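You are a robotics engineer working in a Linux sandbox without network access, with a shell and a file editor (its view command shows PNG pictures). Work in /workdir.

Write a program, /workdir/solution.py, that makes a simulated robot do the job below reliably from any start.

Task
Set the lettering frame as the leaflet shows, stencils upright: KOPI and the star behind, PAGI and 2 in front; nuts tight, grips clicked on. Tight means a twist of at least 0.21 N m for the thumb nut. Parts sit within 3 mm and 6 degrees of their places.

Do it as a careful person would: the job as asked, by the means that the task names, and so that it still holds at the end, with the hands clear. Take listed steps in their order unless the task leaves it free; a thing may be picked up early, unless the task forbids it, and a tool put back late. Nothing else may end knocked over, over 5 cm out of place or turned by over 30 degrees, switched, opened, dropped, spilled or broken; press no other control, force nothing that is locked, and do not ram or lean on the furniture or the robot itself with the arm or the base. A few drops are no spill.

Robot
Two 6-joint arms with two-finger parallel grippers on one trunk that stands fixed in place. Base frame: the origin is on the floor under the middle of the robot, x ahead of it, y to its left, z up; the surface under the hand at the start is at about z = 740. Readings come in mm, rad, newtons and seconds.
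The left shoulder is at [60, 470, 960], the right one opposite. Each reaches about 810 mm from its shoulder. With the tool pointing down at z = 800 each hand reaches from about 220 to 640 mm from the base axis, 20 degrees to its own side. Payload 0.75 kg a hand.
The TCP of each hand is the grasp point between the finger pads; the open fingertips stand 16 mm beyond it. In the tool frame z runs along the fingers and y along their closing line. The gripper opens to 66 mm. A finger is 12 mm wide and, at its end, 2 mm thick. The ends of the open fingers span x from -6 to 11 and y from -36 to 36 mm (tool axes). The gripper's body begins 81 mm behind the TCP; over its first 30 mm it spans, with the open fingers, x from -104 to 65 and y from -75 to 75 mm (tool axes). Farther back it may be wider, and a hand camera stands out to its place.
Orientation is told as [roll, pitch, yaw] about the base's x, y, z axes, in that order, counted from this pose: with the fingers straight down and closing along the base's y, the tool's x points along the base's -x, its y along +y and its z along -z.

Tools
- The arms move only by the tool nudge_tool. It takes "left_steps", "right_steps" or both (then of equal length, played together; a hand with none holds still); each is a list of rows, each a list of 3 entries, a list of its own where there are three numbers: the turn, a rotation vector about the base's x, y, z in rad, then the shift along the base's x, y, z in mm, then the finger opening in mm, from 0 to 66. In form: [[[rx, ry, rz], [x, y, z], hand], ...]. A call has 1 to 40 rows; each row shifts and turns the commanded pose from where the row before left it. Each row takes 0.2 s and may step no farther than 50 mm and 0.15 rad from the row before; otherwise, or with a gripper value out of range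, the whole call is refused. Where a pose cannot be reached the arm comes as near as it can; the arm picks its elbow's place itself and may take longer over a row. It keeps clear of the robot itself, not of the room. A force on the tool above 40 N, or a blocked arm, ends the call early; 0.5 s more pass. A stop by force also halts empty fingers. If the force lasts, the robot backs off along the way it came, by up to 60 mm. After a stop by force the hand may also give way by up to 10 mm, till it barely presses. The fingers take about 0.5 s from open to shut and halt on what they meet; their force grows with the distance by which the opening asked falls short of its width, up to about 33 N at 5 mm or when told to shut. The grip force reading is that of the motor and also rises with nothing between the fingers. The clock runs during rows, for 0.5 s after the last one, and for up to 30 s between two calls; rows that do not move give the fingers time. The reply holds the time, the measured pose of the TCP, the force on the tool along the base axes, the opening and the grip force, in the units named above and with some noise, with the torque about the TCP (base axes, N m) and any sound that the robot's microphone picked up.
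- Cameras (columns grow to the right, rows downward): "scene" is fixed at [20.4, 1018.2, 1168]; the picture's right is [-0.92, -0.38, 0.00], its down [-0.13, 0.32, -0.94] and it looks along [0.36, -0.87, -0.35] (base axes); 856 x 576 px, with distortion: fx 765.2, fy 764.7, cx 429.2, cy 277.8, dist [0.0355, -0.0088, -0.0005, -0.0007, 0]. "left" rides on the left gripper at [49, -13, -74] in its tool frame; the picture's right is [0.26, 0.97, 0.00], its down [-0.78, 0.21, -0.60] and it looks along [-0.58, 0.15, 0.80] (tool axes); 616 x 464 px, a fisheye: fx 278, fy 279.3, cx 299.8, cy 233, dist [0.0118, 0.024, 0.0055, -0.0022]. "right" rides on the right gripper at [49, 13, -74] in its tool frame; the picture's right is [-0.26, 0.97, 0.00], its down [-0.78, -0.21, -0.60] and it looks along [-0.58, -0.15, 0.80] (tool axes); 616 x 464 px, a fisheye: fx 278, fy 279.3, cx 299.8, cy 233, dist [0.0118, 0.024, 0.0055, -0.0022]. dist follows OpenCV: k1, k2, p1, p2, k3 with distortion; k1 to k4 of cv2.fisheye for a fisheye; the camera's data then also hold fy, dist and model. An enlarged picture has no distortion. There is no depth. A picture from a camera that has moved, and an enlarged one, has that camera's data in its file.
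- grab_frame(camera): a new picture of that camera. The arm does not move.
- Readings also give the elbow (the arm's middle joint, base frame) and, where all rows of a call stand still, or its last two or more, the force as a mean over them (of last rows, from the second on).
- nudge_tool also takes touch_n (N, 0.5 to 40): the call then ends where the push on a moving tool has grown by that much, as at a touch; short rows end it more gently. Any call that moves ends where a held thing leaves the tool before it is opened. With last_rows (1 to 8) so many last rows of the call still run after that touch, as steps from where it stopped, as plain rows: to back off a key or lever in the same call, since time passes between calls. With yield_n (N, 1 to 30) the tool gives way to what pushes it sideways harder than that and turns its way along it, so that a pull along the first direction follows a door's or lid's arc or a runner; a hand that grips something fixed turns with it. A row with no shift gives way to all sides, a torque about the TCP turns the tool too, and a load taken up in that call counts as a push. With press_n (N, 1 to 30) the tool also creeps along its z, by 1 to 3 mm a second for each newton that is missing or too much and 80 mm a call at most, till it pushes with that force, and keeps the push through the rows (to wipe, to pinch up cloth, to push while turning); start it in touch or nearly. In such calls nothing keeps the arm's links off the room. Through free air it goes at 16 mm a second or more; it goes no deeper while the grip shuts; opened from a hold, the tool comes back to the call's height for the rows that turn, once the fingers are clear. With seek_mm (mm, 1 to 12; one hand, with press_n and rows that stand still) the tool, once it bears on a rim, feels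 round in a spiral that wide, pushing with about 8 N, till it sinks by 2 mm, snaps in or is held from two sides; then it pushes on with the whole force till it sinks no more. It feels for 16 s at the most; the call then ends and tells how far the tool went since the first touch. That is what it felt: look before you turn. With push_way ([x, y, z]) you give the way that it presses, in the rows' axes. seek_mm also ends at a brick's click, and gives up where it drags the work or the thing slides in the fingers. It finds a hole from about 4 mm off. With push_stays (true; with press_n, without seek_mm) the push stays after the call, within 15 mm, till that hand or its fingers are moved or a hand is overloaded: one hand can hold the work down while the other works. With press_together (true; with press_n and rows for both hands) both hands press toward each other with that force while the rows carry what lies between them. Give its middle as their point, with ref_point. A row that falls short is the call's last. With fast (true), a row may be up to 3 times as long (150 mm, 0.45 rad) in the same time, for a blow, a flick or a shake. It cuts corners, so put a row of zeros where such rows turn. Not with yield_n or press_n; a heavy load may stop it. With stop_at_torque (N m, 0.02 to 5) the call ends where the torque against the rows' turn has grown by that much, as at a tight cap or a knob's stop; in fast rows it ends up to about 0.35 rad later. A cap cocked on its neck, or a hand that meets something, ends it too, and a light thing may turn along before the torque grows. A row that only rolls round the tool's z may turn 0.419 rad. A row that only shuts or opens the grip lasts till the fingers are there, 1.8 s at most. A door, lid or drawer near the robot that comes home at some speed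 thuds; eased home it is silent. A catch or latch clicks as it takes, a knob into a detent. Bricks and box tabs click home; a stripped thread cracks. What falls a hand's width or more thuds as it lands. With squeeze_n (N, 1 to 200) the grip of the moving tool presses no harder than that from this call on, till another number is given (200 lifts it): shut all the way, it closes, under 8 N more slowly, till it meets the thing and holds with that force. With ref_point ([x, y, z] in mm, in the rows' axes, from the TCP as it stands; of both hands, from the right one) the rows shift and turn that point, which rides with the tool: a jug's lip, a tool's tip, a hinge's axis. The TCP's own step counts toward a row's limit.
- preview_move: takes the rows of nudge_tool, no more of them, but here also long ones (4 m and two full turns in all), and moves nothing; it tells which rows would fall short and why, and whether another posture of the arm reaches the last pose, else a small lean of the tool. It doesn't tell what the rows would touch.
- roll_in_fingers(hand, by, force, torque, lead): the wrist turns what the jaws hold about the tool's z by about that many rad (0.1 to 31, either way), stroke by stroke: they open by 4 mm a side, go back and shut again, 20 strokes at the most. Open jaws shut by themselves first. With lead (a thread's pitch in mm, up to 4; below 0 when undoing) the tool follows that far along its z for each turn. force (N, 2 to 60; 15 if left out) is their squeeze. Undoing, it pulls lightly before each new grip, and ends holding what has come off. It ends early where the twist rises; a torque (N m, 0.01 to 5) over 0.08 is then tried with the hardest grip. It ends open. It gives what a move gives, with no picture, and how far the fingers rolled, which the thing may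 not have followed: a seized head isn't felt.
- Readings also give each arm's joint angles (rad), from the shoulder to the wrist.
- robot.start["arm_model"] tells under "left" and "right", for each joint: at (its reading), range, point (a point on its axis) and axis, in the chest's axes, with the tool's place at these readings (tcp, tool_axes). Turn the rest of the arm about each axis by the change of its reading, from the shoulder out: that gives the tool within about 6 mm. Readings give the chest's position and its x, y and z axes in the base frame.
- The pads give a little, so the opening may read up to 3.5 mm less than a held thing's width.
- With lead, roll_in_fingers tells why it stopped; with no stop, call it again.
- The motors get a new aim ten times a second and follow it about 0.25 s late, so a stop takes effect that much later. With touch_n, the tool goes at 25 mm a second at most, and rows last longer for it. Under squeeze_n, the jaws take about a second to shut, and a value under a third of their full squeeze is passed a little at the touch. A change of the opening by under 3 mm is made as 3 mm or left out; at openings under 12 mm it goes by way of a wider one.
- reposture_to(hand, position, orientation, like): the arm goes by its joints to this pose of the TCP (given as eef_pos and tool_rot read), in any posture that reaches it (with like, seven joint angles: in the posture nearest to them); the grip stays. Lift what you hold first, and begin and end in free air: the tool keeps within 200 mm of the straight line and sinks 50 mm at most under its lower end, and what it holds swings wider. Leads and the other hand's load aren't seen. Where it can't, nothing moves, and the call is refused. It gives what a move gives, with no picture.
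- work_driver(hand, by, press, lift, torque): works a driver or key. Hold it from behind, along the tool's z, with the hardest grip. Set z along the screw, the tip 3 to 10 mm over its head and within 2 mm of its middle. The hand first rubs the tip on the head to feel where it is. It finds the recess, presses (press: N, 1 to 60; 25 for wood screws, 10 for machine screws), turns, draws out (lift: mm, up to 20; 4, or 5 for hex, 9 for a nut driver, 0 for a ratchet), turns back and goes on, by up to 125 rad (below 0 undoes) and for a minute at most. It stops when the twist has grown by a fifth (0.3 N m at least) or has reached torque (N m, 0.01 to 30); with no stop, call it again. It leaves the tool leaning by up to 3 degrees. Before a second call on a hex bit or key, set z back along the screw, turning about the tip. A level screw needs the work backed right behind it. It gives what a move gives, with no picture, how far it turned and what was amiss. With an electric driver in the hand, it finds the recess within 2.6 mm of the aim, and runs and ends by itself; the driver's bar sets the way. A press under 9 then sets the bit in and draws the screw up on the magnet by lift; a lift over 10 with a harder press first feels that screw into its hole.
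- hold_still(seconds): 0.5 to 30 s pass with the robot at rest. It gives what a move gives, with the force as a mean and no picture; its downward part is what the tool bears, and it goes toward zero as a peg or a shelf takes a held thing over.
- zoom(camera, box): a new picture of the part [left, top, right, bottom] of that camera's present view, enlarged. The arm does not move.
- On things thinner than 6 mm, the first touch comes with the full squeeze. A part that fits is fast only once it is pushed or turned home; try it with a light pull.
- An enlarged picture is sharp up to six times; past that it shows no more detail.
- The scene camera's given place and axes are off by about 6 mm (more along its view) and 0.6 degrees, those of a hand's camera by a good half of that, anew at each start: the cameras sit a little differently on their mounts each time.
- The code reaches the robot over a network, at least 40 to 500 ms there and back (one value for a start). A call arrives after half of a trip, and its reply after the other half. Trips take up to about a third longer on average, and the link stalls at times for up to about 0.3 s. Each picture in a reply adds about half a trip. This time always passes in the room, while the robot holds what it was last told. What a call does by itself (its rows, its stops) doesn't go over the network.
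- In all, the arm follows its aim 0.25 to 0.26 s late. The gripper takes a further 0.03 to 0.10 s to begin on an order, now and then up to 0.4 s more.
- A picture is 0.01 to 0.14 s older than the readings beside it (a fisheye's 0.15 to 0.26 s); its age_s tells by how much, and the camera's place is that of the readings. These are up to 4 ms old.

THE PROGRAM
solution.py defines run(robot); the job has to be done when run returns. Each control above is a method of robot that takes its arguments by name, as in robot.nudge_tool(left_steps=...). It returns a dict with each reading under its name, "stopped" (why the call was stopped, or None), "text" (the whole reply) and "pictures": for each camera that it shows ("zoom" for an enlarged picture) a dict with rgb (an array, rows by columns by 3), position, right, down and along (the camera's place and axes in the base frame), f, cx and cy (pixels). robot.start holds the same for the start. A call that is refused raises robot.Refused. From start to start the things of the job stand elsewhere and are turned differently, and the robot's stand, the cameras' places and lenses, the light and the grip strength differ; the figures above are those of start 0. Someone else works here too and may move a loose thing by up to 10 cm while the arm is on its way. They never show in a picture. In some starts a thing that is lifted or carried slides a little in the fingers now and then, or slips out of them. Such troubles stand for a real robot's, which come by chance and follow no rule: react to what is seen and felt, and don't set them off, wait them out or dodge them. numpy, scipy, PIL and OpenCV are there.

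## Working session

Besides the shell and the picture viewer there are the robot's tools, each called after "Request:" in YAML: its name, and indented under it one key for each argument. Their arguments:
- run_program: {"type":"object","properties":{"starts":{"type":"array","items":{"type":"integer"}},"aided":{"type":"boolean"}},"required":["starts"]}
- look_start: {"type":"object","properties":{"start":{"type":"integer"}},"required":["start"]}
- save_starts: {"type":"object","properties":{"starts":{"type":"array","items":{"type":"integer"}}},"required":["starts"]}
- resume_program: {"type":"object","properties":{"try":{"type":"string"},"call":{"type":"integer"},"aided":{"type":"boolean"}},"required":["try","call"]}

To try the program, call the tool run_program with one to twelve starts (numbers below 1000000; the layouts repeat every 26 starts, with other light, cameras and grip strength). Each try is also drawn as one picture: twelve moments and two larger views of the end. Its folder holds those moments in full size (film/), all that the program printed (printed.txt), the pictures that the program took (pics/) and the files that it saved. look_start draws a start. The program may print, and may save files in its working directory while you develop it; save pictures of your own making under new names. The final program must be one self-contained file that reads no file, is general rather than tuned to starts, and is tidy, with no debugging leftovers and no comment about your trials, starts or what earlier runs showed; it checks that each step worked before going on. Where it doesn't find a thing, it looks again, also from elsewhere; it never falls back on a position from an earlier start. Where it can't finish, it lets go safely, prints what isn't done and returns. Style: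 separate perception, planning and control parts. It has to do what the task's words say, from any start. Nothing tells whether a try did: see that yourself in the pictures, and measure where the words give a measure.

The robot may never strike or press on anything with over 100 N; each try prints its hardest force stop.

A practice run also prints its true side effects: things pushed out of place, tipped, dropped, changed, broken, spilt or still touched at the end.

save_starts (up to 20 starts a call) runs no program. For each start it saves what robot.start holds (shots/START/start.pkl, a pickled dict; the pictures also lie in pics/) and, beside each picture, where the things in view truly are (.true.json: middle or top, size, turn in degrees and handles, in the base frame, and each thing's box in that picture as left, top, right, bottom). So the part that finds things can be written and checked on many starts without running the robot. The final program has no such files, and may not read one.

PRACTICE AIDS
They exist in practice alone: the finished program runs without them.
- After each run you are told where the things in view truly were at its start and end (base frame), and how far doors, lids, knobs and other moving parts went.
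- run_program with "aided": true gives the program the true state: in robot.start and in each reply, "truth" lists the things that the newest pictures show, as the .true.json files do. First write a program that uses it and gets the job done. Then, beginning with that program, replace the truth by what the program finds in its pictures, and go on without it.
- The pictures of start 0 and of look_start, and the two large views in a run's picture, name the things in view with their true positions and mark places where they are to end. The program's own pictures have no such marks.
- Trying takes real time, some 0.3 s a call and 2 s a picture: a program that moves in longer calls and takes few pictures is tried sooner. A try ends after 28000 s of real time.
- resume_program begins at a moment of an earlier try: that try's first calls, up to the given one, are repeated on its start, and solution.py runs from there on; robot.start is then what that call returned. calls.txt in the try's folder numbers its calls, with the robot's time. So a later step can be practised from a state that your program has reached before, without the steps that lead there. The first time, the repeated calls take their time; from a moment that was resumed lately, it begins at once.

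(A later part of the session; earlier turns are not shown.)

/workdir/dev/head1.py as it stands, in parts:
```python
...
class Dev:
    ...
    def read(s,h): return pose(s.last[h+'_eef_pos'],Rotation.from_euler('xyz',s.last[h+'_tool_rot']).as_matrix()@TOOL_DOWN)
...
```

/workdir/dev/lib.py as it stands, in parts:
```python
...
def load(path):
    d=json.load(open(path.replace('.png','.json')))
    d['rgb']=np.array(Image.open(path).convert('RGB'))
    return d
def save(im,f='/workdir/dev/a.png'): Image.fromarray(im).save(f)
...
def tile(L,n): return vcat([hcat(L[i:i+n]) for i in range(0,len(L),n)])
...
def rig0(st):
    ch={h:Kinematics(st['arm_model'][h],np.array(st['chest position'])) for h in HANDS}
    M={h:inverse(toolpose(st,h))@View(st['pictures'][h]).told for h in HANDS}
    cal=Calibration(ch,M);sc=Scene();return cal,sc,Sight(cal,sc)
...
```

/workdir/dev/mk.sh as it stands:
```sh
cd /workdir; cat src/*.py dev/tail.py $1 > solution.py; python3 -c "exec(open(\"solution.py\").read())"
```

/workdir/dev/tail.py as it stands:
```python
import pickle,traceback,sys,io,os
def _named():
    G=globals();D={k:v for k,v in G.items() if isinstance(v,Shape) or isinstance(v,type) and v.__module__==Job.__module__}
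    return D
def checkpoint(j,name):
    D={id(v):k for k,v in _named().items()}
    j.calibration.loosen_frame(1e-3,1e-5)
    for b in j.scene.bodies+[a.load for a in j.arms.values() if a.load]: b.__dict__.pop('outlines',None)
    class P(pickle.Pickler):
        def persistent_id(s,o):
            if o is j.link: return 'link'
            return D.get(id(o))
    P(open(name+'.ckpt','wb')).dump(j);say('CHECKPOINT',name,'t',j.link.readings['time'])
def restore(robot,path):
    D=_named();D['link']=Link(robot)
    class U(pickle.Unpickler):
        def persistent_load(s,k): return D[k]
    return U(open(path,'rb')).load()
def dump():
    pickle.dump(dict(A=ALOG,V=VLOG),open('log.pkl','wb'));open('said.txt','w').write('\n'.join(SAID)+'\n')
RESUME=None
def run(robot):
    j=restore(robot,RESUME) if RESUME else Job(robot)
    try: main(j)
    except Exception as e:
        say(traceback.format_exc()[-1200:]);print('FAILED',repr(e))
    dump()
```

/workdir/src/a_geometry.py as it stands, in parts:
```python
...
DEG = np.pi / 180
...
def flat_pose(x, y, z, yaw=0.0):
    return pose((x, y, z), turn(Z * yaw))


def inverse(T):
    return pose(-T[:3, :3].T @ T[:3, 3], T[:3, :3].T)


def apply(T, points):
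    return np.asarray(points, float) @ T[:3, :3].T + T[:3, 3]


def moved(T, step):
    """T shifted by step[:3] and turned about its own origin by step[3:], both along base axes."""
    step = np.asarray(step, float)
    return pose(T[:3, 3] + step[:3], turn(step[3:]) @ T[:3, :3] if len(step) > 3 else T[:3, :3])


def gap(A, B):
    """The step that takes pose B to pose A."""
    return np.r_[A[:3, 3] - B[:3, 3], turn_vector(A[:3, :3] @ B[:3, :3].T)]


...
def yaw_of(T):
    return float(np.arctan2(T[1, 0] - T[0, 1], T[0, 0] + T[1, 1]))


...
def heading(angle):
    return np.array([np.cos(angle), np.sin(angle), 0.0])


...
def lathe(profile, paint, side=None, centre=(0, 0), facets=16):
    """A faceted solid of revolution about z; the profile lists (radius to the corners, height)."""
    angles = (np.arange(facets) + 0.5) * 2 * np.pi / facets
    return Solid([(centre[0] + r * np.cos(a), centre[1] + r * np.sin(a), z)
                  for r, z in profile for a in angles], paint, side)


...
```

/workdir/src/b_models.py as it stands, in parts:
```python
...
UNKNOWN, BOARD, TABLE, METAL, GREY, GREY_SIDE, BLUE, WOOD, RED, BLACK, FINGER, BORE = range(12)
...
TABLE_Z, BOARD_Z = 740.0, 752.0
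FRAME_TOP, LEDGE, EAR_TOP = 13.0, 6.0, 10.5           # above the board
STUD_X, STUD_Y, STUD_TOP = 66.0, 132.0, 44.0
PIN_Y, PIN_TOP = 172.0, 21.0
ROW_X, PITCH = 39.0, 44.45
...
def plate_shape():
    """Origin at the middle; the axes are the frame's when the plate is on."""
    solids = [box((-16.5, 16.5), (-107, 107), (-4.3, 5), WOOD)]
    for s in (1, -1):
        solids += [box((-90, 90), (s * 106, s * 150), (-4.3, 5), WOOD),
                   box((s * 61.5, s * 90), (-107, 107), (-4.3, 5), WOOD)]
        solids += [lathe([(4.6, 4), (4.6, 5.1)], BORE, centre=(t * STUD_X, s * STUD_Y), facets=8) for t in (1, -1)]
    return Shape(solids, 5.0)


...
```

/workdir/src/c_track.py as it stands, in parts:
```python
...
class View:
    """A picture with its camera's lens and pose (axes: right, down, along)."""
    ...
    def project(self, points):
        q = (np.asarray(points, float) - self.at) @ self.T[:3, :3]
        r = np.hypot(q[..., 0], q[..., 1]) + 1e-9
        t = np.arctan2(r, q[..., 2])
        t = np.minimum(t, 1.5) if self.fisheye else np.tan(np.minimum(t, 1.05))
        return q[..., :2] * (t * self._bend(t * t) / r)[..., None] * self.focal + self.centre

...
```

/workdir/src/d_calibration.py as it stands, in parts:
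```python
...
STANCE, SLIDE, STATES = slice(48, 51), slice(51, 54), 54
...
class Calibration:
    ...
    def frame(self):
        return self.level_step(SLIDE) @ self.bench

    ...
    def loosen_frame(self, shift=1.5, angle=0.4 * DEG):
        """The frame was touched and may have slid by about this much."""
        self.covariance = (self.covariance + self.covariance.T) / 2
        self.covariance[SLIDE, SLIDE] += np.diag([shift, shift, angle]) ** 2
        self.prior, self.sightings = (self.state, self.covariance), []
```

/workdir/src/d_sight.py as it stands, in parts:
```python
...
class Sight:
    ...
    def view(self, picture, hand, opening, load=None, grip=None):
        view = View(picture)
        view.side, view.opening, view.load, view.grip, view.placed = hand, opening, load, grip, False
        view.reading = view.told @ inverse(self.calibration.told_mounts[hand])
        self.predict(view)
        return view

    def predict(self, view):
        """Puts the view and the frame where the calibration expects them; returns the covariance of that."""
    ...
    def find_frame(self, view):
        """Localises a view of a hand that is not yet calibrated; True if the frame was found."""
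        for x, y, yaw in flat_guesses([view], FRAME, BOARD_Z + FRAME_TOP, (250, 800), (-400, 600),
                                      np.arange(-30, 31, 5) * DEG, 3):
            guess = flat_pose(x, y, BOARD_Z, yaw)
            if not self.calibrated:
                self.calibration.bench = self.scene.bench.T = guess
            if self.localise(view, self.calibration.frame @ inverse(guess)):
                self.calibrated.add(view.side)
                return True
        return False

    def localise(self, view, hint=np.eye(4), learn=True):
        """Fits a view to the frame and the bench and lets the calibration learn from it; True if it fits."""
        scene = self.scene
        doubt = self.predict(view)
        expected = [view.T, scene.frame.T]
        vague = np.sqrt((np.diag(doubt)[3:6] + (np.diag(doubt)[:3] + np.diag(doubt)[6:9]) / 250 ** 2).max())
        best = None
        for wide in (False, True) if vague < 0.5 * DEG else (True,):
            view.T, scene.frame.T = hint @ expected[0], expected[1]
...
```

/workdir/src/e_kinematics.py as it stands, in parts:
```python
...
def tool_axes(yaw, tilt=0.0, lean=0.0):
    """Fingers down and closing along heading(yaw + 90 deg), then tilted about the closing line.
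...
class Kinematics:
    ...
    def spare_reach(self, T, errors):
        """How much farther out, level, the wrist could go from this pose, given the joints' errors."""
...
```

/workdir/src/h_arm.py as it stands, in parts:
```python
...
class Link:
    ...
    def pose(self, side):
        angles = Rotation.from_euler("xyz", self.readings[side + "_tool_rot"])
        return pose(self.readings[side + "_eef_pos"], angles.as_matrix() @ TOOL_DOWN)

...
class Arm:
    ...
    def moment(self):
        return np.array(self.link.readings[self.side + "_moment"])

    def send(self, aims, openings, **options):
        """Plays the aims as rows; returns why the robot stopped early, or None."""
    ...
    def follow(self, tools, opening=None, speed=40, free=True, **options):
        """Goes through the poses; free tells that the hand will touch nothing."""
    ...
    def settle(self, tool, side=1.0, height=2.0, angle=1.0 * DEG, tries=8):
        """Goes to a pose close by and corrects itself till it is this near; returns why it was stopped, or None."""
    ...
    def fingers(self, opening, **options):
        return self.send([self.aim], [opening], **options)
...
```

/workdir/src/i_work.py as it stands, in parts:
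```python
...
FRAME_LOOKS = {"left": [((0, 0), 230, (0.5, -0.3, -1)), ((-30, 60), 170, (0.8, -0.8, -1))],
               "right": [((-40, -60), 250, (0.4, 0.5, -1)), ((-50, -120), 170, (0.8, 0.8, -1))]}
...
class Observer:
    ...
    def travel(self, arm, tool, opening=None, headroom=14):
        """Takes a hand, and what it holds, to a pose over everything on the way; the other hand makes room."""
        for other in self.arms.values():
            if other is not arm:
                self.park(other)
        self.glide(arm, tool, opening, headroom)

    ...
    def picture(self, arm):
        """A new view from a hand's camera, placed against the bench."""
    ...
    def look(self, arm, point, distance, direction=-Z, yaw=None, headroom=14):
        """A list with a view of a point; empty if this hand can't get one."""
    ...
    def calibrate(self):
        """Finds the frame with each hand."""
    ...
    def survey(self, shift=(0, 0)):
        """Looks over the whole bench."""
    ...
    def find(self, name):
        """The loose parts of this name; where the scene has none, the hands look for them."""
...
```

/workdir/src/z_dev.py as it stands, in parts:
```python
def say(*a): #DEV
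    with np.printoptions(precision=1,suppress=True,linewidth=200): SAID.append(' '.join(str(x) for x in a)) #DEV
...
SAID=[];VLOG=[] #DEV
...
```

Request:
run_program:
  starts: [0,10,2,7,9,13]

```text
start 0: the program ran to its end; ended at 556 s after 336 calls; force stops 0; side effects: none; picture: runs/011_start0/film.png
truly, at the start (base frame, mm): letter k stencil middle [513.0, -162.0, 760.0], turned -90.0 degrees; letter o stencil middle [347.0, -234.0, 760.0], turned -90.0 degrees; letter p stencil middle [596.0, -90.0, 760.0], turned -90.0 degrees; letter i stencil middle [430.0, -162.0, 760.0], turned -90.0 degrees; star stencil middle [596.0, -234.0, 760.0], turned -90.0 degrees; letter p stencil middle [347.0, -90.0, 760.0], turned -90.0 degrees; letter a stencil middle [430.0, -234.0, 760.0], turned -90.0 degrees; letter g stencil middle [596.0, -162.0, 760.0], turned -90.0 degrees; letter i stencil middle [513.0, -90.0, 760.0], turned -90.0 degrees; number two stencil middle [347.0, -162.0, 760.0], turned -90.0 degrees; clamp plate middle [471.0, 485.0, 765.0], turned 0.0 degrees; thumb nut middle [292.0, 61.0, 750.0], turned -146.0 degrees; thumb nut middle [290.0, 229.0, 754.0], turned 89.0 degrees; thumb nut middle [376.0, 261.0, 760.0], turned -26.0 degrees; thumb nut middle [362.0, 16.0, 760.0], turned -115.0 degrees; lifting grip middle [337.0, 339.0, 765.0], turned -30.0 degrees
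truly, at the end (base frame, mm): letter k stencil middle [540.0, 249.0, 766.0], turned -90.0 degrees; letter o stencil middle [540.0, 204.0, 766.0], turned -90.0 degrees; letter p stencil middle [540.0, 160.0, 766.0], turned -90.0 degrees; letter i stencil middle [462.0, 115.0, 766.0], turned -91.0 degrees; star stencil middle [540.0, 71.0, 766.0], turned -90.0 degrees; letter p stencil middle [462.0, 248.0, 766.0], turned -90.0 degrees; letter a stencil middle [461.0, 204.0, 766.0], turned -90.0 degrees; letter g stencil middle [462.0, 160.0, 766.0], turned -90.0 degrees; letter i stencil middle [540.0, 116.0, 766.0], turned -90.0 degrees; number two stencil middle [462.0, 71.0, 766.0], turned -89.0 degrees; clamp plate middle [471.0, 485.0, 765.0], turned 0.0 degrees; thumb nut middle [292.0, 61.0, 750.0], turned -147.0 degrees; thumb nut middle [290.0, 229.0, 754.0], turned 89.0 degrees; thumb nut middle [376.0, 261.0, 760.0], turned -26.0 degrees; thumb nut middle [349.0, -42.0, 760.0], turned -110.0 degrees; lifting grip middle [340.0, 343.0, 765.0], turned 35.0 degrees
stencils True 2

start 10: the program ran to its end; ended at 164 s after 98 calls; force stops 0; side effects: none; picture: runs/011_start10/film.png
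truly, at the start (base frame, mm): letter k stencil middle [504.0, -119.0, 760.0], turned 167.0 degrees; letter o stencil middle [347.0, -184.0, 760.0], turned -90.0 degrees; letter p stencil middle [596.0, -40.0, 760.0], turned -90.0 degrees; letter i stencil middle [430.0, -112.0, 760.0], turned -90.0 degrees; star stencil middle [615.0, -176.0, 760.0], turned -19.0 degrees; letter p stencil middle [347.0, -40.0, 760.0], turned -90.0 degrees; letter a stencil middle [430.0, -184.0, 760.0], turned -90.0 degrees; letter g stencil middle [596.0, -112.0, 760.0], turned -90.0 degrees; letter i stencil middle [513.0, -40.0, 760.0], turned -90.0 degrees; number two stencil middle [347.0, -112.0, 760.0], turned -90.0 degrees; clamp plate middle [471.0, 535.0, 765.0], turned 0.0 degrees; thumb nut middle [282.0, 305.0, 754.0], turned -89.0 degrees; thumb nut middle [359.0, 264.0, 760.0], turned 107.0 degrees; thumb nut middle [288.0, 234.0, 754.0], turned -47.0 degrees; thumb nut middle [289.0, 68.0, 754.0], turned 93.0 degrees; lifting grip middle [310.0, 394.0, 765.0], turned -87.0 degrees
truly, at the end (base frame, mm): letter k stencil middle [540.0, 300.0, 766.0], turned -90.0 degrees; letter o stencil middle [543.0, 254.0, 769.0], turned -92.0 degrees; letter p stencil middle [596.0, -40.0, 760.0], turned -90.0 degrees; letter i stencil middle [430.0, -112.0, 760.0], turned -90.0 degrees; star stencil middle [615.0, -176.0, 760.0], turned -19.0 degrees; letter p stencil middle [347.0, -40.0, 760.0], turned -90.0 degrees; letter a stencil middle [430.0, -184.0, 760.0], turned -90.0 degrees; letter g stencil middle [596.0, -112.0, 760.0], turned -90.0 degrees; letter i stencil middle [513.0, -40.0, 760.0], turned -90.0 degrees; number two stencil middle [347.0, -112.0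, 760.0], turned -90.0 degrees; clamp plate middle [471.0, 535.0, 765.0], turned 0.0 degrees; thumb nut middle [282.0, 305.0, 754.0], turned -89.0 degrees; thumb nut middle [359.0, 264.0, 760.0], turned 107.0 degrees; thumb nut middle [288.0, 234.0, 754.0], turned -47.0 degrees; thumb nut middle [289.0, 68.0, 754.0], turned 93.0 degrees; lifting grip middle [315.0, 393.0, 765.0], turned -21.0 degrees
stencils False 6

start 2: the program ran to its end; ended at 423 s after 283 calls; force stops 0; side effects: none; picture: runs/011_start2/film.png
truly, at the start (base frame, mm): letter k stencil middle [463.0, -162.0, 760.0], turned -90.0 degrees; letter o stencil middle [297.0, -234.0, 760.0], turned -90.0 degrees; letter p stencil middle [546.0, -90.0, 760.0], turned -90.0 degrees; letter i stencil middle [380.0, -162.0, 760.0], turned -90.0 degrees; star stencil middle [546.0, -234.0, 760.0], turned -90.0 degrees; letter p stencil middle [297.0, -90.0, 760.0], turned -90.0 degrees; letter a stencil middle [380.0, -234.0, 760.0], turned -90.0 degrees; letter g stencil middle [546.0, -162.0, 760.0], turned -90.0 degrees; letter i stencil middle [463.0, -90.0, 760.0], turned -90.0 degrees; number two stencil middle [297.0, -162.0, 760.0], turned -90.0 degrees; clamp plate middle [421.0, 485.0, 765.0], turned 0.0 degrees; thumb nut middle [321.0, 196.0, 760.0], turned 5.0 degrees; thumb nut middle [312.0, 319.0, 760.0], turned 1.0 degrees; thumb nut middle [302.0, 99.0, 760.0], turned -73.0 degrees; thumb nut middle [284.0, 41.0, 760.0], turned 135.0 degrees; lifting grip middle [226.0, 391.0, 753.0], turned 166.0 degrees
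truly, at the end (base frame, mm): letter k stencil middle [490.0, 249.0, 766.0], turned -90.0 degrees; letter o stencil middle [490.0, 205.0, 766.0], turned -90.0 degrees; letter p stencil middle [490.0, 160.0, 766.0], turned -90.0 degrees; letter i stencil middle [412.0, 116.0, 766.0], turned -90.0 degrees; star stencil middle [490.0, 71.0, 766.0], turned -90.0 degrees; letter p stencil middle [411.0, 249.0, 766.0], turned -90.0 degrees; letter a stencil middle [412.0, 204.0, 766.0], turned -90.0 degrees; letter g stencil middle [411.0, 161.0, 766.0], turned -90.0 degrees; letter i stencil middle [490.0, 116.0, 766.0], turned -89.0 degrees; number two stencil middle [412.0, 71.0, 766.0], turned -90.0 degrees; clamp plate middle [421.0, 485.0, 765.0], turned 0.0 degrees; thumb nut middle [321.0, 196.0, 760.0], turned 5.0 degrees; thumb nut middle [312.0, 319.0, 760.0], turned 1.0 degrees; thumb nut middle [302.0, 99.0, 760.0], turned -73.0 degrees; thumb nut middle [284.0, 41.0, 760.0], turned 135.0 degrees; lifting grip middle [226.0, 391.0, 753.0], turned 166.0 degrees
stencils True 1

start 7: the program ran to its end; ended at 262 s after 170 calls; force stops 0; side effects: none; picture: runs/011_start7/film.png
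truly, at the start (base frame, mm): letter k stencil middle [563.0, -212.0, 760.0], turned -90.0 degrees; letter o stencil middle [397.0, -284.0, 760.0], turned -90.0 degrees; letter p stencil middle [646.0, -140.0, 760.0], turned -90.0 degrees; letter i stencil middle [474.0, -228.0, 760.0], turned 90.0 degrees; star stencil middle [658.0, -302.0, 760.0], turned -167.0 degrees; letter p stencil middle [397.0, -140.0, 760.0], turned -90.0 degrees; letter a stencil middle [480.0, -284.0, 760.0], turned -90.0 degrees; letter g stencil middle [646.0, -212.0, 760.0], turned -90.0 degrees; letter i stencil middle [563.0, -140.0, 760.0], turned -90.0 degrees; number two stencil middle [397.0, -212.0, 760.0], turned -90.0 degrees; clamp plate middle [521.0, 435.0, 765.0], turned 0.0 degrees; thumb nut middle [418.0, 242.0, 760.0], turned 95.0 degrees; thumb nut middle [344.0, 65.0, 751.0], turned 17.0 degrees; thumb nut middle [421.0, 105.0, 760.0], turned 39.0 degrees; thumb nut middle [381.0, 161.0, 760.0], turned -49.0 degrees; lifting grip middle [323.0, 222.0, 760.0], turned -154.0 degrees
truly, at the end (base frame, mm): letter k stencil middle [590.0, 199.0, 766.0], turned -89.0 degrees; letter o stencil middle [590.0, 154.0, 766.0], turned -90.0 degrees; letter p stencil middle [590.0, 110.0, 766.0], turned -90.0 degrees; letter i stencil middle [474.0, -228.0, 760.0], turned 90.0 degrees; star stencil middle [658.0, -302.0, 760.0], turned -167.0 degrees; letter p stencil middle [397.0, -140.0, 760.0], turned -90.0 degrees; letter a stencil middle [480.0, -284.0, 760.0], turned -90.0 degrees; letter g stencil middle [646.0, -212.0, 760.0], turned -90.0 degrees; letter i stencil middle [590.0, 65.0, 766.0], turned -90.0 degrees; number two stencil middle [397.0, -212.0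, 760.0], turned -90.0 degrees; clamp plate middle [521.0, 435.0, 765.0], turned 0.0 degrees; lifting grip middle [323.0, 222.0, 760.0], turned -154.0 degrees; lifting grip middle [380.0, -13.0, 765.0], turned 30.0 degrees; number seven stencil middle [563.0, -284.0, 760.0], turned -90.0 degrees; red t-shirt middle [560.0, -587.0, 766.0], its own corners (two of the hem, then the upper outer ends) [[552.0, -605.0, 741.0], [611.0, -571.0, 741.0], [647.0, -549.0, 745.0], [487.0, -653.0, 741.0]], the middle of its top edge [675.0, -587.0, 741.0], 24% lying open; letter r stencil middle [480.0, -140.0, 760.0], turned -90.0 degrees
stencils False 6

start 9: the program ran to its end; ended at 627 s after 400 calls; force stops 0; side effects: none; picture: runs/011_start9/film.png
truly, at the start (base frame, mm): letter k stencil middle [513.0, -262.0, 760.0], turned -90.0 degrees; letter o stencil middle [347.0, -334.0, 760.0], turned -90.0 degrees; letter p stencil middle [596.0, -190.0, 760.0], turned -90.0 degrees; letter i stencil middle [430.0, -262.0, 760.0], turned -90.0 degrees; star stencil middle [596.0, -334.0, 760.0], turned -90.0 degrees; letter p stencil middle [333.0, -180.0, 760.0], turned -134.0 degrees; letter a stencil middle [430.0, -334.0, 760.0], turned -90.0 degrees; letter g stencil middle [582.0, -268.0, 760.0], turned 16.0 degrees; letter i stencil middle [498.0, -200.0, 760.0], turned 174.0 degrees; number two stencil middle [347.0, -262.0, 760.0], turned -90.0 degrees; clamp plate middle [471.0, 385.0, 765.0], turned 0.0 degrees; thumb nut middle [290.0, -37.0, 754.0], turned 89.0 degrees; thumb nut middle [360.0, 103.0, 760.0], turned 121.0 degrees; thumb nut middle [353.0, 28.0, 760.0], turned -90.0 degrees; thumb nut middle [332.0, 157.0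, 760.0], turned -146.0 degrees; lifting grip middle [346.0, 260.0, 765.0], turned -87.0 degrees
truly, at the end (base frame, mm): letter k stencil middle [540.0, 149.0, 766.0], turned -91.0 degrees; letter o stencil middle [540.0, 104.0, 766.0], turned -90.0 degrees; letter p stencil middle [540.0, 59.0, 766.0], turned -90.0 degrees; letter i stencil middle [540.0, 15.0, 766.0], turned -91.0 degrees; star stencil middle [539.0, -29.0, 766.0], turned -89.0 degrees; letter p stencil middle [462.0, 149.0, 766.0], turned -90.0 degrees; letter a stencil middle [461.0, 104.0, 766.0], turned -91.0 degrees; letter g stencil middle [462.0, 60.0, 766.0], turned -90.0 degrees; letter i stencil middle [461.0, 15.0, 766.0], turned 89.0 degrees; number two stencil middle [461.0, -29.0, 766.0], turned -91.0 degrees; clamp plate middle [471.0, 385.0, 765.0], turned 0.0 degrees; thumb nut middle [290.0, -37.0, 754.0], turned 89.0 degrees; thumb nut middle [360.0, 103.0, 760.0], turned 121.0 degrees; thumb nut middle [353.0, 28.0, 760.0], turned -90.0 degrees; thumb nut middle [332.0, 157.0, 760.0], turned -146.0 degrees; lifting grip middle [351.0, 260.0, 765.0], turned -22.0 degrees
stencils True 5

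start 13: the program ran to its end; ended at 192 s after 117 calls; force stops 0; side effects: none; picture: runs/011_start13/film.png
truly, at the start (base frame, mm): letter k stencil middle [563.0, -112.0, 760.0], turned -90.0 degrees; letter o stencil middle [397.0, -184.0, 760.0], turned -90.0 degrees; letter p stencil middle [630.0, -28.0, 760.0], turned -23.0 degrees; letter i stencil middle [480.0, -112.0, 760.0], turned -90.0 degrees; star stencil middle [646.0, -184.0, 760.0], turned -90.0 degrees; letter p stencil middle [397.0, -40.0, 760.0], turned -90.0 degrees; letter a stencil middle [480.0, -184.0, 760.0], turned -90.0 degrees; letter g stencil middle [646.0, -112.0, 760.0], turned -90.0 degrees; letter i stencil middle [563.0, -40.0, 760.0], turned -90.0 degrees; number two stencil middle [397.0, -112.0, 760.0], turned -90.0 degrees; clamp plate middle [521.0, 535.0, 765.0], turned 0.0 degrees; thumb nut middle [421.0, 271.0, 760.0], turned -118.0 degrees; thumb nut middle [343.0, 233.0, 750.0], turned -103.0 degrees; thumb nut middle [339.0, 189.0, 754.0], turned 83.0 degrees; thumb nut middle [358.0, 71.0, 760.0], turned -64.0 degrees; lifting grip middle [378.0, 415.0, 765.0], turned 88.0 degrees
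truly, at the end (base frame, mm): letter k stencil middle [590.0, 300.0, 766.0], turned -90.0 degrees; letter o stencil middle [590.0, 255.0, 766.0], turned -89.0 degrees; letter p stencil middle [630.0, -28.0, 760.0], turned -23.0 degrees; letter i stencil middle [480.0, -112.0, 760.0], turned -90.0 degrees; star stencil middle [646.0, -184.0, 760.0], turned -90.0 degrees; letter p stencil middle [397.0, -40.0, 760.0], turned -90.0 degrees; letter a stencil middle [498.0, -209.0, 760.0], turned -86.0 degrees; letter g stencil middle [646.0, -112.0, 760.0], turned -90.0 degrees; letter i stencil middle [563.0, -40.0, 760.0], turned -90.0 degrees; number two stencil middle [397.0, -112.0, 760.0], turned -90.0 degrees; clamp plate middle [521.0, 535.0, 765.0], turned 0.0 degrees; thumb nut middle [421.0, 271.0, 760.0], turned -118.0 degrees; thumb nut middle [342.0, 233.0, 750.0], turned -103.0 degrees; thumb nut middle [339.0, 189.0, 754.0], turned 83.0 degrees; thumb nut middle [358.0, 71.0, 760.0], turned -64.0 degrees; lifting grip middle [381.0, 415.0, 765.0], turned 31.0 degrees
stencils False 7
```

```bash
cd /workdir; for s in 0 10 2 7 9 13; do echo "== $s"; grep -E 'TROUBLE|seated|stopped|gone|NOT|\] (left|right)|found' runs/011_start$s/said.txt | cut -c1-170 | grep -v "^  found \[('.', .*('.', .*('.'" | head -42; done
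```

```text
== 0
  [4] left NOT PLACED 0.53 36 0 [ 0.3  0.  -0.1] [ 0. -0. -0.]
  found [('plate', [465, 500, 766], 0)] of ['plate']
  found [('grip', [290, -3, 760], 112), ('grip', [333, 353, 766], 82)] of ['grip', 'grip']
  found [('nut', [287, 73, 751], 18), ('nut', [357, 29, 761], 3), ('nut', [285, 242, 755], 91), ('nut', [372, 274, 760], 3)] of ['nut', 'nut', 'nut', 'nut']
  seated 0.74 [ 0.7 -0.5  0. ] [-1.5  0.8  0.3] slide [-0.   0.2  0.1] view 19
  seated 0.75 [ 0.4 -0.2 -0.7] [0.3 0.4 0.4] slide [0.1 0.  0.1] view 25
  seated 0.87 [ 0.2  0.4 -1.4] [0.2 0.6 0.4] slide [0.  0.3 0.1] view 31
  seated 0.85 [ 0.2  0.4 -0.4] [-0.3  0.7 -0. ] slide [-0.  -0.1  0.1] view 37
  [38] right NOT PLACED 1.0 28 0 [-0.   0.1 -0.1] [0. 0. 0.]
  seated 0.84 [ 0.4 -0.4 -0.2] [-0.1  0.5 -0.1] slide [-0.  -0.5  0.1] view 43
  seated 0.71 [ 0.2 -0.   0.4] [ 0.5 -0.4  0.7] slide [ 0.2 -0.1 -0. ] view 46
TROUBLE A the part did not stay where it was put t 372.6
  gone nut [356.8  29.2 760.9] 0.0
  found [('A', [356, -32, 776], 0)] of ['A']
  found [('nut', [501, 156, 783], 137)] of ['nut']
  seated 0.85 [-0.   0.1 -1.4] [-0.1  0.5  0.1] slide [ 0. -0.  0.] view 54
  seated 0.66 [-0.2  0.1  0.5] [-4.   0.3  0.3] slide [-0.  -0.2  0.1] view 60
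TROUBLE G the stencil has not sunk into its pocket t 464.3
  seated 0.88 [ 0.1  0.2 -1.2] [0.3 0.4 0.3] slide [-0.6 -0.1  0.1] view 63
  seated 0.8 [ 0.4 -0.1 -0.1] [-0.6 -0.8 -0.6] slide [-0.7 -0.3  0.2] view 69
  [70] left NOT PLACED 1.0 28 6 [-0.6  0.3 -0.3] [ 0.1  0.2 -0.1]
  seated 0.63 [-0.3  0.1 -0.1] [ 0.3 -0.4  1.2] slide [ 0.1 -0.1  0.1] view 72
== 10
  [13] right NOT PLACED 0.84 27 1 [0.3 0.1 0.1] [-0.1 -0.1 -0. ]
  found [('plate', [454, 554, 763], 0)] of ['plate']
  found [('grip', [354, 67, 766], 82), ('grip', [292, 412, 763], 83)] of ['grip', 'grip']
  found [('nut', [271, 250, 753], 91), ('nut', [272, 84, 754], 88), ('nut', [265, 322, 754], 90), ('nut', [342, 281, 759], 1)] of ['nut', 'nut', 'nut', 'nut']
  [15] right NOT PLACED 0.97 29 1 [-0.2 -0.3 -0.4] [-0.1  0.1 -0. ]
  [18] left ok 1.0 206 34 [4.6 1.9 0.4] [ 0.4 -0.2  0.3]
  seated 0.86 [-0.2  0.3 -2.5] [ 0.8 -0.   0. ] slide [-0.8 -1.6  0.1] view 19
TROUBLE O the part is not where it was t 120.4
  found [('O', [329, -167, 761], 2)] of ['O']
  [23] left NOT PLACED 0.77 27 4 [-0.3  0.6 -1.2] [ 0.2  0.1 -0. ]
  seated 0.73 [ 2.7 -1.   0.6] [-0.3 -6.4 -2.1] slide [-1.7 -1.5  0.4] view 25
TROUBLE O the stencil has not sunk into its pocket t 157.9
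TROUBLE O no grip reaches t 157.9
TROUBLE O no grip reaches t 157.9
TROUBLE O no grip reaches t 157.9
TROUBLE O no grip reaches t 157.9
== 2
  found [('plate', [412, 495, 766], 0)] of ['plate']
  found [('grip', [272, -10, 765], 82), ('grip', [217, 402, 756], 77)] of ['grip', 'grip']
  found [('nut', [275, 50, 760], 5), ('nut', [312, 206, 761], 4), ('nut', [293, 110, 760], 1), ('nut', [303, 329, 762], 0)] of ['nut', 'nut', 'nut', 'nut']
TROUBLE K the part is not where it was t 59.4
  found [('K', [434, -130, 759], 1)] of ['K']
  seated 0.86 [ 0.1  0.8 -1.1] [ 1.6 -0.2  0. ] slide [-0.1  0.4 -0.1] view 22
  seated 0.78 [-0.   0.8 -0.7] [ 1.3 -0.2  0.2] slide [-0.2 -0.3 -0. ] view 28
  seated 0.86 [-0.4  0.2 -1.7] [1.3 0.2 0.3] slide [-0.  0.  0.] view 34
  seated 0.86 [ 0.  -0.5 -0.7] [-0.4  0.   0.5] slide [-0.3  0.9 -0.1] view 37
  seated 0.86 [-0.2  0.2 -1.2] [ 0.6  0.1 -0.1] slide [-0.7  0.1  0. ] view 43
  seated 0.69 [-0.4  0.3 -0.1] [-0.8 -0.3  0.8] slide [-1.  -0.5 -0.3] view 46
  seated 0.88 [-0.2  0.3 -1.3] [1.3 0.4 0.5] slide [-0.2 -0.1 -0.1] view 52
  seated 0.82 [-0.5  1.1  0.2] [1.7 0.2 0.2] slide [-0.4 -0.8 -0.2] view 58
  seated 0.71 [ 0.2 -0.2  0.4] [ 0.1 -0.5 -0.7] slide [-1.2 -0.9  0.1] view 61
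  seated 0.77 [0.  0.9 0.9] [ 0.2 -0.  -0.1] slide [-0.  -0.9 -0.1] view 64
== 7
  found [('plate', [477, 424, 764], 0)] of ['plate']
  found [('grip', [372, -41, 766], 83), ('grip', [298, 193, 760], 179)] of ['grip', 'grip']
  found [('nut', [333, 38, 752], 21), ('nut', [361, 137, 761], 1), ('nut', [406, 85, 760], 0), ('nut', [391, 221, 761], 2)] of ['nut', 'nut', 'nut', 'nut']
  seated 0.86 [-0.3 -0.1 -0.9] [ 0.2 -0.2  0.4] slide [-0.4  1.3 -0.1] view 19
  [21] right NOT PLACED 0.8 28 0 [ 0.1 -0.  -0. ] [ 0.  -0.1  0. ]
  seated 0.73 [ 0.5 -0.2 -0.5] [ 0.1 -0.5  0.2] slide [-0.3  2.1 -0.1] view 25
  seated 0.78 [ 0.3 -0.  -1. ] [-0.1 -0.4 -0.2] slide [-0.5  2.1 -0.1] view 31
  [33] right NOT PLACED 0.56 28 1 [0.2 0.1 0.2] [ 0.1 -0.1  0. ]
  [38] left NOT PLACED 0.51 31 4 [-0.4  0.2 -0.5] [-0.   0.2  0. ]
  seated 0.66 [-0.9  1.8  1.4] [-0.3 -1.1  1. ] slide [ 0.4  1.4 -0.8] view 40
TROUBLE * no grip reaches t 254.1
TROUBLE * no grip reaches t 256.0
TROUBLE * no grip reaches t 256.0
TROUBLE * no grip reaches t 256.0
TROUBLE * no grip reaches t 256.0
TROUBLE * no grip reaches t 256.0
== 9
  found [('plate', [502, 369, 766], 0)] of ['plate']
  found [('grip', [373, -122, 765], 79), ('grip', [377, 245, 767], 80)] of ['grip', 'grip']
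  found [('nut', [385, 11, 759], 3), ('nut', [363, 141, 760], 4), ('nut', [321, -54, 753], 91), ('nut', [391, 87, 761], 4)] of ['nut', 'nut', 'nut', 'nut']
  [14] left ok 1.0 285 31 [-0.7  1.  -0.7] [0.3 0.3 0.3]
  [21] right ok 0.88 164 29 [0.9 0.6 0.7] [ 0.2 -0.4 -0. ]
  [27] right NOT PLACED 0.59 29 1 [ 0.2  0.3 -0. ] [0.1 0.1 0. ]
  [33] left NOT PLACED 0.64 30 1 [ 0.  -0.1 -0.2] [-0.1  0.1 -0. ]
  seated 0.78 [-0.5  0.2 -0. ] [-0.7 -0.9 -0.1] slide [-0.1  1.7  0.2] view 47
  seated 0.87 [ 0.   0.1 -0.4] [0.  0.5 0.5] slide [-0.5  1.4 -0.1] view 53
  seated 0.79 [ 0.3 -0.4 -0.4] [0.  0.3 0.3] slide [-0.3  1.  -0.1] view 59
TROUBLE I the part is not where it was t 346.4
  seated 0.72 [ 1.   0.9 -0.6] [-0.3  0.8  0.2] slide [-3.1 -2.2  0.4] view 63
  seated 0.73 [ 0.7  0.  -0.4] [ 0.8 -0.4  0.4] slide [-2.  -1.1  0.2] view 66
TROUBLE P the part did not stay where it was put t 406.3
  found [('P', [383, -57, 758], 0), ('I', [529, -217, 759], 0)] of ['P', 'I']
  seated 0.8 [ 0.6 -0.1 -0.5] [ 0.1 -1.  -0.1] slide [-1.1  0.4 -0.2] view 74
  seated 0.86 [-0.6  0.3 -0.8] [ 1. -0. -0.] slide [-0.8 -0.  -0.4] view 80
TROUBLE G the part is not where it was t 488.8
  found [('G', [579, -271, 760], 0)] of ['G']
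  seated 0.82 [-0.2  0.3 -0.5] [1.1 0.  0.1] slide [-1.1  0.2 -0.4] view 89
  seated 0.83 [-0.1  1.   2.1] [ 4.1 -0.1 -0. ] slide [-0.4 -2.4 -0.2] view 92
TROUBLE I the stencil has not sunk into its pocket t 562.9
  seated 0.84 [-0.7 -2.2  0.6] [-6.7  0.3  0.6] slide [-0.8  0.5 -0.3] view 95
TROUBLE I the stencil has not sunk into its pocket t 582.4
  seated 0.89 [-0.9 -0.2 -0.5] [ 0.6  0.3 -0.3] slide [-0.9  1.  -0.3] view 98
  seated 0.73 [-0.2 -0.8  0.9] [-1.2 -0.2 -0.3] slide [-1.1 -0.2 -0.2] view 101
== 13
  [13] right NOT PLACED 0.65 26 0 [0.2 0.1 0.1] [ 0. -0. -0.]
  found [('plate', [526, 530, 766], 0)] of ['plate']
  found [('grip', [378, 9, 767], 84), ('grip', [384, 410, 768], 93)] of ['grip', 'grip']
  found [('nut', [347, 229, 751], 21), ('nut', [363, 67, 761], 4), ('nut', [343, 185, 755], 89), ('nut', [426, 267, 760], 0)] of ['nut', 'nut', 'nut', 'nut']
  [14] right NOT PLACED 0.64 28 3 [-0.4 -0.2 -0.5] [-0.2 -0.   0. ]
TROUBLE K the stencil is not in its pocket t 111.3
  found [('K', [599, 294, 768], 6)] of ['K']
  seated 0.71 [ 0.4  0.7 -1.5] [-0.3 -1.8 -0.3] slide [-0.   0.3  0. ] view 24
  seated 0.68 [ 0.1  0.7 -1.1] [ 1.2 -1.3  0.5] slide [-0.2 -0.1 -0.2] view 30
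TROUBLE P no grip reaches t 183.6
TROUBLE P no grip reaches t 185.3
TROUBLE P no grip reaches t 185.3
TROUBLE P no grip reaches t 185.3
TROUBLE P no grip reaches t 185.3
TROUBLE P no grip reaches t 185.3
```

```bash
cd /workdir && python3 -c "
exec(open('dev/lib.py').read())
st=pickle.load(open('shots/0/start.pkl','rb'));cal,sc,si=rig0(st);ch=cal.chains['left']
print(ch.upper,ch.fore,ch.wrist_in_tool,ch.shoulder,ch.limits/DEG,ch.shoulder_zero/DEG,ch.elbow_zero/DEG)
for z in (775,800):
  print(z,[(t,int(ch.spare_reach(pose((60,470,z),tool_axes(0,t*DEG))@pose((0,0,0)),np.zeros(6))+2*abs(ch.wrist_in_tool[2])*np.sin(t*DEG))) for t in (0,10,20,30,40,45,50,56,62,70)])
"
cat > dev/exp5.py <<'EOF'
def zoomat(j,arm,p,r,name):
    v=j.picture(arm);c=v.project(p);b=[int(c[0]-r),int(c[1]-r),int(c[0]+r),int(c[1]+r)]
    z=j.link.robot.zoom(camera=arm.side,box=b)['pictures']['zoom'];pickle.dump((z,v.T,v.told,j.scene.frame.T),open(name+'.pkl','wb'))
def st(j,arm,tag): say(tag,'tool',(inverse(j.scene.bench.T)@arm.tool)[:3,3],'aim-read',gap(arm.aim,arm.reading)[:3],'F',arm.force,'M',arm.moment.round(2)*100,'off',arm.lag.state[:3])
def main(j):
    j.calibrate();j.survey();arm=j.arms['left'];F=lambda *p:apply(j.scene.frame.T,p)
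    j.look(arm,F(-66,132,40),120,(1,-.3,-.5));zoomat(j,arm,F(-66,132,34),50,'stud')
    j.look(arm,F(0,172,18),120,(1,-.3,-.5));zoomat(j,arm,F(0,172,16),50,'pin')
    pl=j.find('plate')[0];h=apply(pl.T,(-66,132,5));j.look(arm,h,115,-Z);zoomat(j,arm,h,50,'hole')
    j.look(arm,F(-39,44,8),150,-Z)
    T=pose(F(-30,44.45,50),tool_axes(0));j.travel(arm,T,0);T=moved(T,(0,0,-26));arm.settle(T);st(j,arm,'in')
    for k in range(4):
        T=moved(T,(-10,0,0));r=arm.follow([T],speed=3,free=False,touch_n=20);st(j,arm,'pull')
        if r: say(j.link.readings['text'][:600]);break
    T=moved(arm.tool,(4,0,0));arm.follow([T]);st(j,arm,'back');arm.follow([moved(T,(0,0,40))]);st(j,arm,'up')
    j.calibration.loosen_frame(15,.05);j.look(arm,F(0,0,8),200,-Z);say('slide',j.calibration.state[SLIDE])
    print('\n'.join(SAID[-14:]))
EOF
sh dev/mk.sh dev/exp5.py
```

```text
305.8636297437145 300.01643288326727 [  -0.05   -0.06 -199.83] [ 60.3 470.  959.8] [[-175.  175.]
 [-104.   70.]
 [   2.  178.]
 [-175.  175.]
 [-105.  126.]
 [-175.  175.]] 11.223099598830949 -11.231504236327293
775 [(0, 600), (10, 634), (20, 667), (30, 696), (40, 720), (45, 729), (50, 736), (56, 742), (62, 745), (70, 741)]
800 [(0, 601), (10, 636), (20, 669), (30, 700), (40, 725), (45, 736), (50, 744), (56, 752), (62, 756), (70, 756)]
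```

Request:
run_program:
  starts: [1]

```text
start 1: the program ran to its end; ended at 96 s after 55 calls; force stops 0; side effects: none; picture: runs/012_start1/film.png
truly, at the start (base frame, mm): letter k stencil middle [513.0, -162.0, 760.0], turned -90.0 degrees; letter o stencil middle [347.0, -234.0, 760.0], turned -90.0 degrees; letter p stencil middle [596.0, -90.0, 760.0], turned -90.0 degrees; letter i stencil middle [430.0, -162.0, 760.0], turned -90.0 degrees; star stencil middle [596.0, -234.0, 760.0], turned -90.0 degrees; letter p stencil middle [347.0, -90.0, 760.0], turned -90.0 degrees; letter a stencil middle [430.0, -234.0, 760.0], turned -90.0 degrees; letter g stencil middle [596.0, -162.0, 760.0], turned -90.0 degrees; letter i stencil middle [513.0, -77.0, 760.0], turned -44.0 degrees; number two stencil middle [332.0, -159.0, 760.0], turned 139.0 degrees; clamp plate middle [471.0, 485.0, 765.0], turned 0.0 degrees; thumb nut middle [320.0, 300.0, 760.0], turned 149.0 degrees; thumb nut middle [353.0, 167.0, 760.0], turned 69.0 degrees; thumb nut middle [289.0, 139.0, 754.0], turned -90.0 degrees; thumb nut middle [295.0, 46.0, 752.0], turned 101.0 degrees; lifting grip middle [376.0, 324.0, 765.0], turned -23.0 degrees
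truly, at the end (base frame, mm): letter k stencil middle [513.0, -162.0, 760.0], turned -90.0 degrees; letter o stencil middle [347.0, -234.0, 760.0], turned -90.0 degrees; letter p stencil middle [596.0, -90.0, 760.0], turned -90.0 degrees; letter i stencil middle [430.0, -162.0, 760.0], turned -90.0 degrees; star stencil middle [596.0, -234.0, 760.0], turned -90.0 degrees; letter p stencil middle [347.0, -90.0, 760.0], turned -90.0 degrees; letter a stencil middle [430.0, -234.0, 760.0], turned -90.0 degrees; letter g stencil middle [596.0, -162.0, 760.0], turned -90.0 degrees; letter i stencil middle [513.0, -77.0, 760.0], turned -44.0 degrees; number two stencil middle [332.0, -159.0, 760.0], turned 139.0 degrees; clamp plate middle [471.0, 485.0, 765.0], turned 0.0 degrees; thumb nut middle [320.0, 300.0, 760.0], turned 149.0 degrees; thumb nut middle [353.0, 167.0, 760.0], turned 69.0 degrees; thumb nut middle [289.0, 139.0, 754.0], turned -90.0 degrees; thumb nut middle [295.0, 46.0, 752.0], turned 101.0 degrees; lifting grip middle [377.0, 326.0, 765.0], turned 34.0 degrees
  [4] left NOT PLACED 0.54 36 1 [0.2 0.4 0.2] [0.1 0.  0. ]
  [5] left NOT PLACED 0.47 27 5 [-1.2  2.3 -0.8] [0.1 0.2 0. ]
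  found [('*', [515, -258, 760], 0), ('I', [364, -159, 760], 0), ('I', [461, -89, 759], 0), ('7', [433, -244, 760], 1), ('P', [294, -74, 759], 0), ('2', [268, -139, 760], 0), ('A', [352, -230, 759], 1), ('K', [446, -173, 760], 0), ('G', [528, -188, 760], 0), ('O', [270, -216, 760], 1), ('P', [540, -117, 760], 0), ('R', [377, -88, 760], 0)] of ['K', 'O', 'P', 'I', '*', 'P', 'A', 'G', 'I', '2', 'R', '7']
  found [('plate', [517, 468, 769], 1)] of ['plate']
  found [('grip', [396, 329, 768], 82), ('grip', [315, 6, 773], 1)] of ['grip', 'grip']
  found [('nut', [267, 69, 753], 49), ('nut', [336, 315, 762], 3), ('nut', [346, 178, 761], 1), ('nut', [277, 162, 755], 91)] of ['nut', 'nut', 'nut', 'nut']
in tool [-30.4  44.8  22.4] aim-read [ 0.7 -1.  -3.2] F [-0.1  0.1  1.6] M [ 6. 12.  2.] off [-0.6  0.7 -7.3]
pull tool [-38.1  43.4  24.3] aim-read [ 3.1 -4.7  9.9] F [ 8.7 -5.3 -3.9] M [11. 10. -4.] off [-0.6  0.7 -7.3]
pull tool [-47.9  40.5  24.5] aim-read [ 2.7 -3.9  9.2] F [ 7.7 -4.6 -2.9] M [12. 13. -7.] off [-0.6  0.7 -7.3]
pull tool [-56.7  39.1  25.1] aim-read [ 1.5 -4.3  8.2] F [ 9.7 -5.2 -3.6] M [14.  3. -2.] off [-0.6  0.7 -7.3]
pull tool [-63.9  39.5  28.5] aim-read [-1.3 -6.3  4.4] F [ 8.1 -3.8  0.1] M [ 9. 14.  1.] off [-0.6  0.7 -7.3]
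back tool [-59.   38.9  30.6] aim-read [ 4.3 -1.9 -1.9] F [-6.2  3.3  0.7] M [ -9. -14.   2.] off [-0.6  0.8 -7.4]
up tool [-59.3  39.4  68.5] aim-read [ 7.1 -3.8 13.2] F [-0.5 -0.4 -3.5] M [ -3. -11.  -1.] off [-0.7  0.8 -7.3]
slide [1.2 0.2 0. ]
```

```bash
cd /workdir && python3 -c "
exec(open('dev/lib.py').read())
ims=[]
for n in ('stud','pin','hole'):
    z,T,told,F=pickle.load(open(f'runs/012_start1/{n}.pkl','rb'));v=View(z);v.T=T@inverse(told)@v.told;im=v.rgb.copy();print(im.shape,v.focal)
    def ring(c,r,col):
        P=apply(F,np.array(c)+r*np.array([heading(a) for a in np.arange(0,6.3,.3)]))
        for p in v.project(P): cv2.circle(im,(int(p[0]),int(p[1])),1,col,-1)
    if n=='stud':
        for h in (13,44): ring((-66,132,h),4,(255,0,0))
    if n=='pin':
        for h in (10.5,21): ring((0,172,h),4,(255,0,0))
    ims.append(im)
save(tile(ims,3))
"
```

```text
(616, 616, 3) [1419.9 1419.9]
(616, 616, 3) [1442.2 1442.2]
(616, 616, 3) [1446.8 1446.8]
```

View /workdir/dev/a.png

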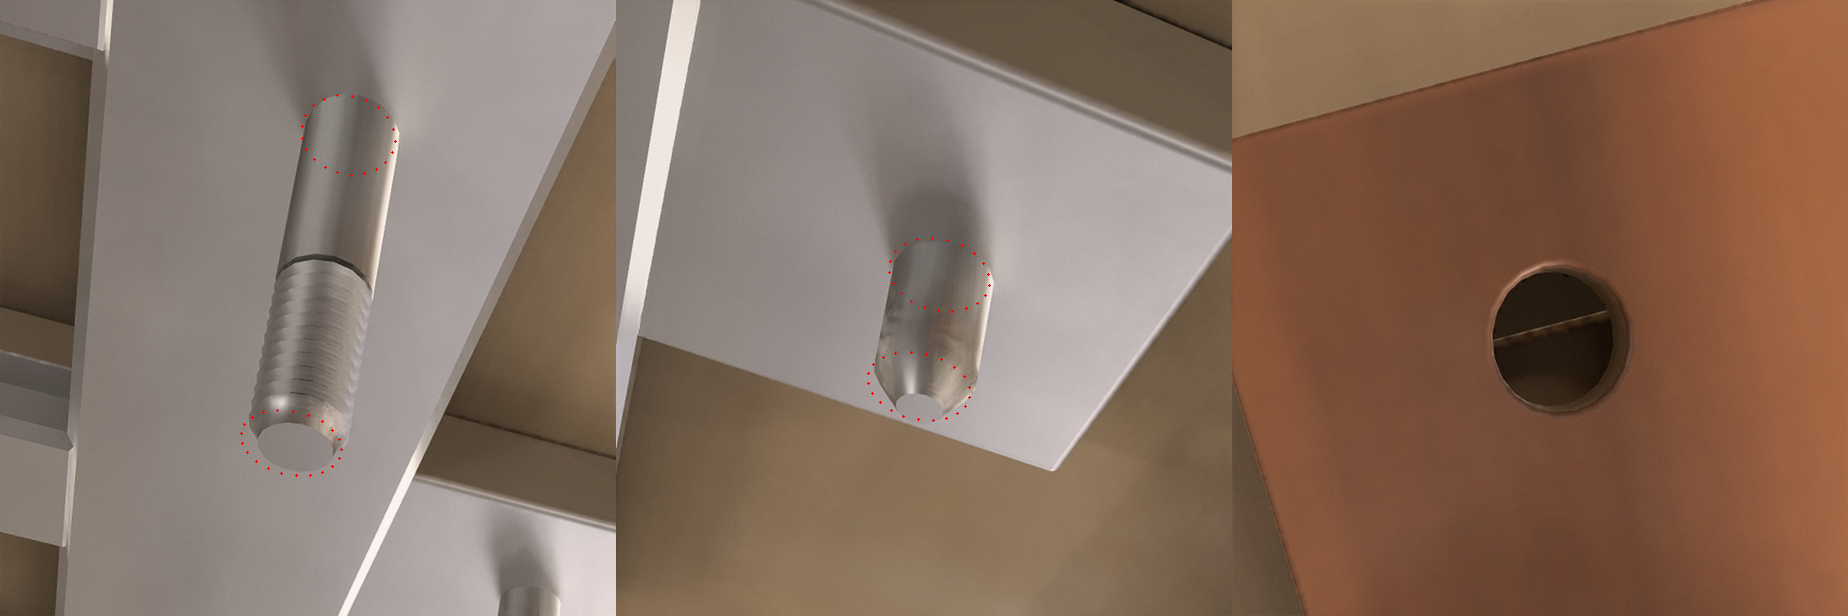

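```bash
cd /workdir && python3 - <<'EOF'
p='/workdir/src/d_sight.py';s=open(p).read()
a=s.index("            guess = flat_pose(x, y, BOARD_Z, yaw)\n");b=s.index("    def localise")
s=s[:a]+'''            seen = flat_pose(x, y, BOARD_Z, yaw)
            if not self.calibrated:
                self.calibration.bench = self.scene.bench.T = seen
            self.predict(view)
            expected, frame = view.T, self.calibration.frame
            if self.localise(view, frame @ inverse(seen), learn=False):
                seen = expected @ inverse(view.T) @ frame
                if not self.calibrated:
                    self.calibration.bench = self.scene.bench.T = flat_pose(*seen[:2, 3], BOARD_Z, yaw_of(seen))
                if self.localise(view, self.calibration.frame @ inverse(seen)):
                    self.calibrated.add(view.side)
                    return True
        return False

'''+s[b:]
open(p,'w').write(s)
p='/workdir/src/b_models.py';s=open(p).read()
s=s.replace("lathe([(4.6, 4), (4.6, 5.1)], BORE","lathe([(5.7, 4), (5.7, 5.1)], BORE").replace("STUD_TOP = 66.0, 132.0, 44.0","STUD_TOP = 66.0, 132.0, 44.5").replace("PIN_Y, PIN_TOP = 172.0, 21.0","PIN_Y, PIN_TOP = 172.0, 22.5")
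open(p,'w').write(s)
EOF
cat > dev/exp5.py <<'EOF'
def st(j,arm,tag): say(tag,'tool',(inverse(j.scene.bench.T)@arm.tool)[:3,3],'aim-read',gap(arm.aim,arm.reading)[:3],'F',arm.force,'M',arm.moment.round(2)*100,'off',arm.lag.state[:3],arm.opening)
def main(j):
    j.calibrate();arm=j.arms['left'];F=lambda *p:apply(j.scene.frame.T,p)
    for p,d,w in FRAME_LOOKS['left']: j.look(arm,F(*p,8),d,w,None,50)
    j.look(arm,F(-66,132,8),150,-Z)
    T=pose(F(-66,132-3,62),tool_axes(-np.pi/2));j.travel(arm,T,30);T=moved(T,(0,0,-28));arm.settle(T);arm.fingers(0);st(j,arm,'in')
    A=arm.aim
    for k in range(6):
        A=moved(A,(-4,0,0));r=arm.send([A],[0],touch_n=25);st(j,arm,'pull')
        if r: say(j.link.readings['text'][:600]);break
    arm.follow([arm.tool],free=False);arm.fingers(30);st(j,arm,'open');arm.follow([moved(arm.tool,(0,0,40))]);st(j,arm,'up')
    j.calibration.loosen_frame(15,.05);j.look(arm,F(0,0,8),200,-Z);say('slide',j.calibration.state[SLIDE]*[1,1,57],j.calibration.state[STANCE]*[1,1,57])
    print('\n'.join(SAID[-14:]))
EOF
sh dev/mk.sh dev/exp5.py
```

```text
(no output)
```

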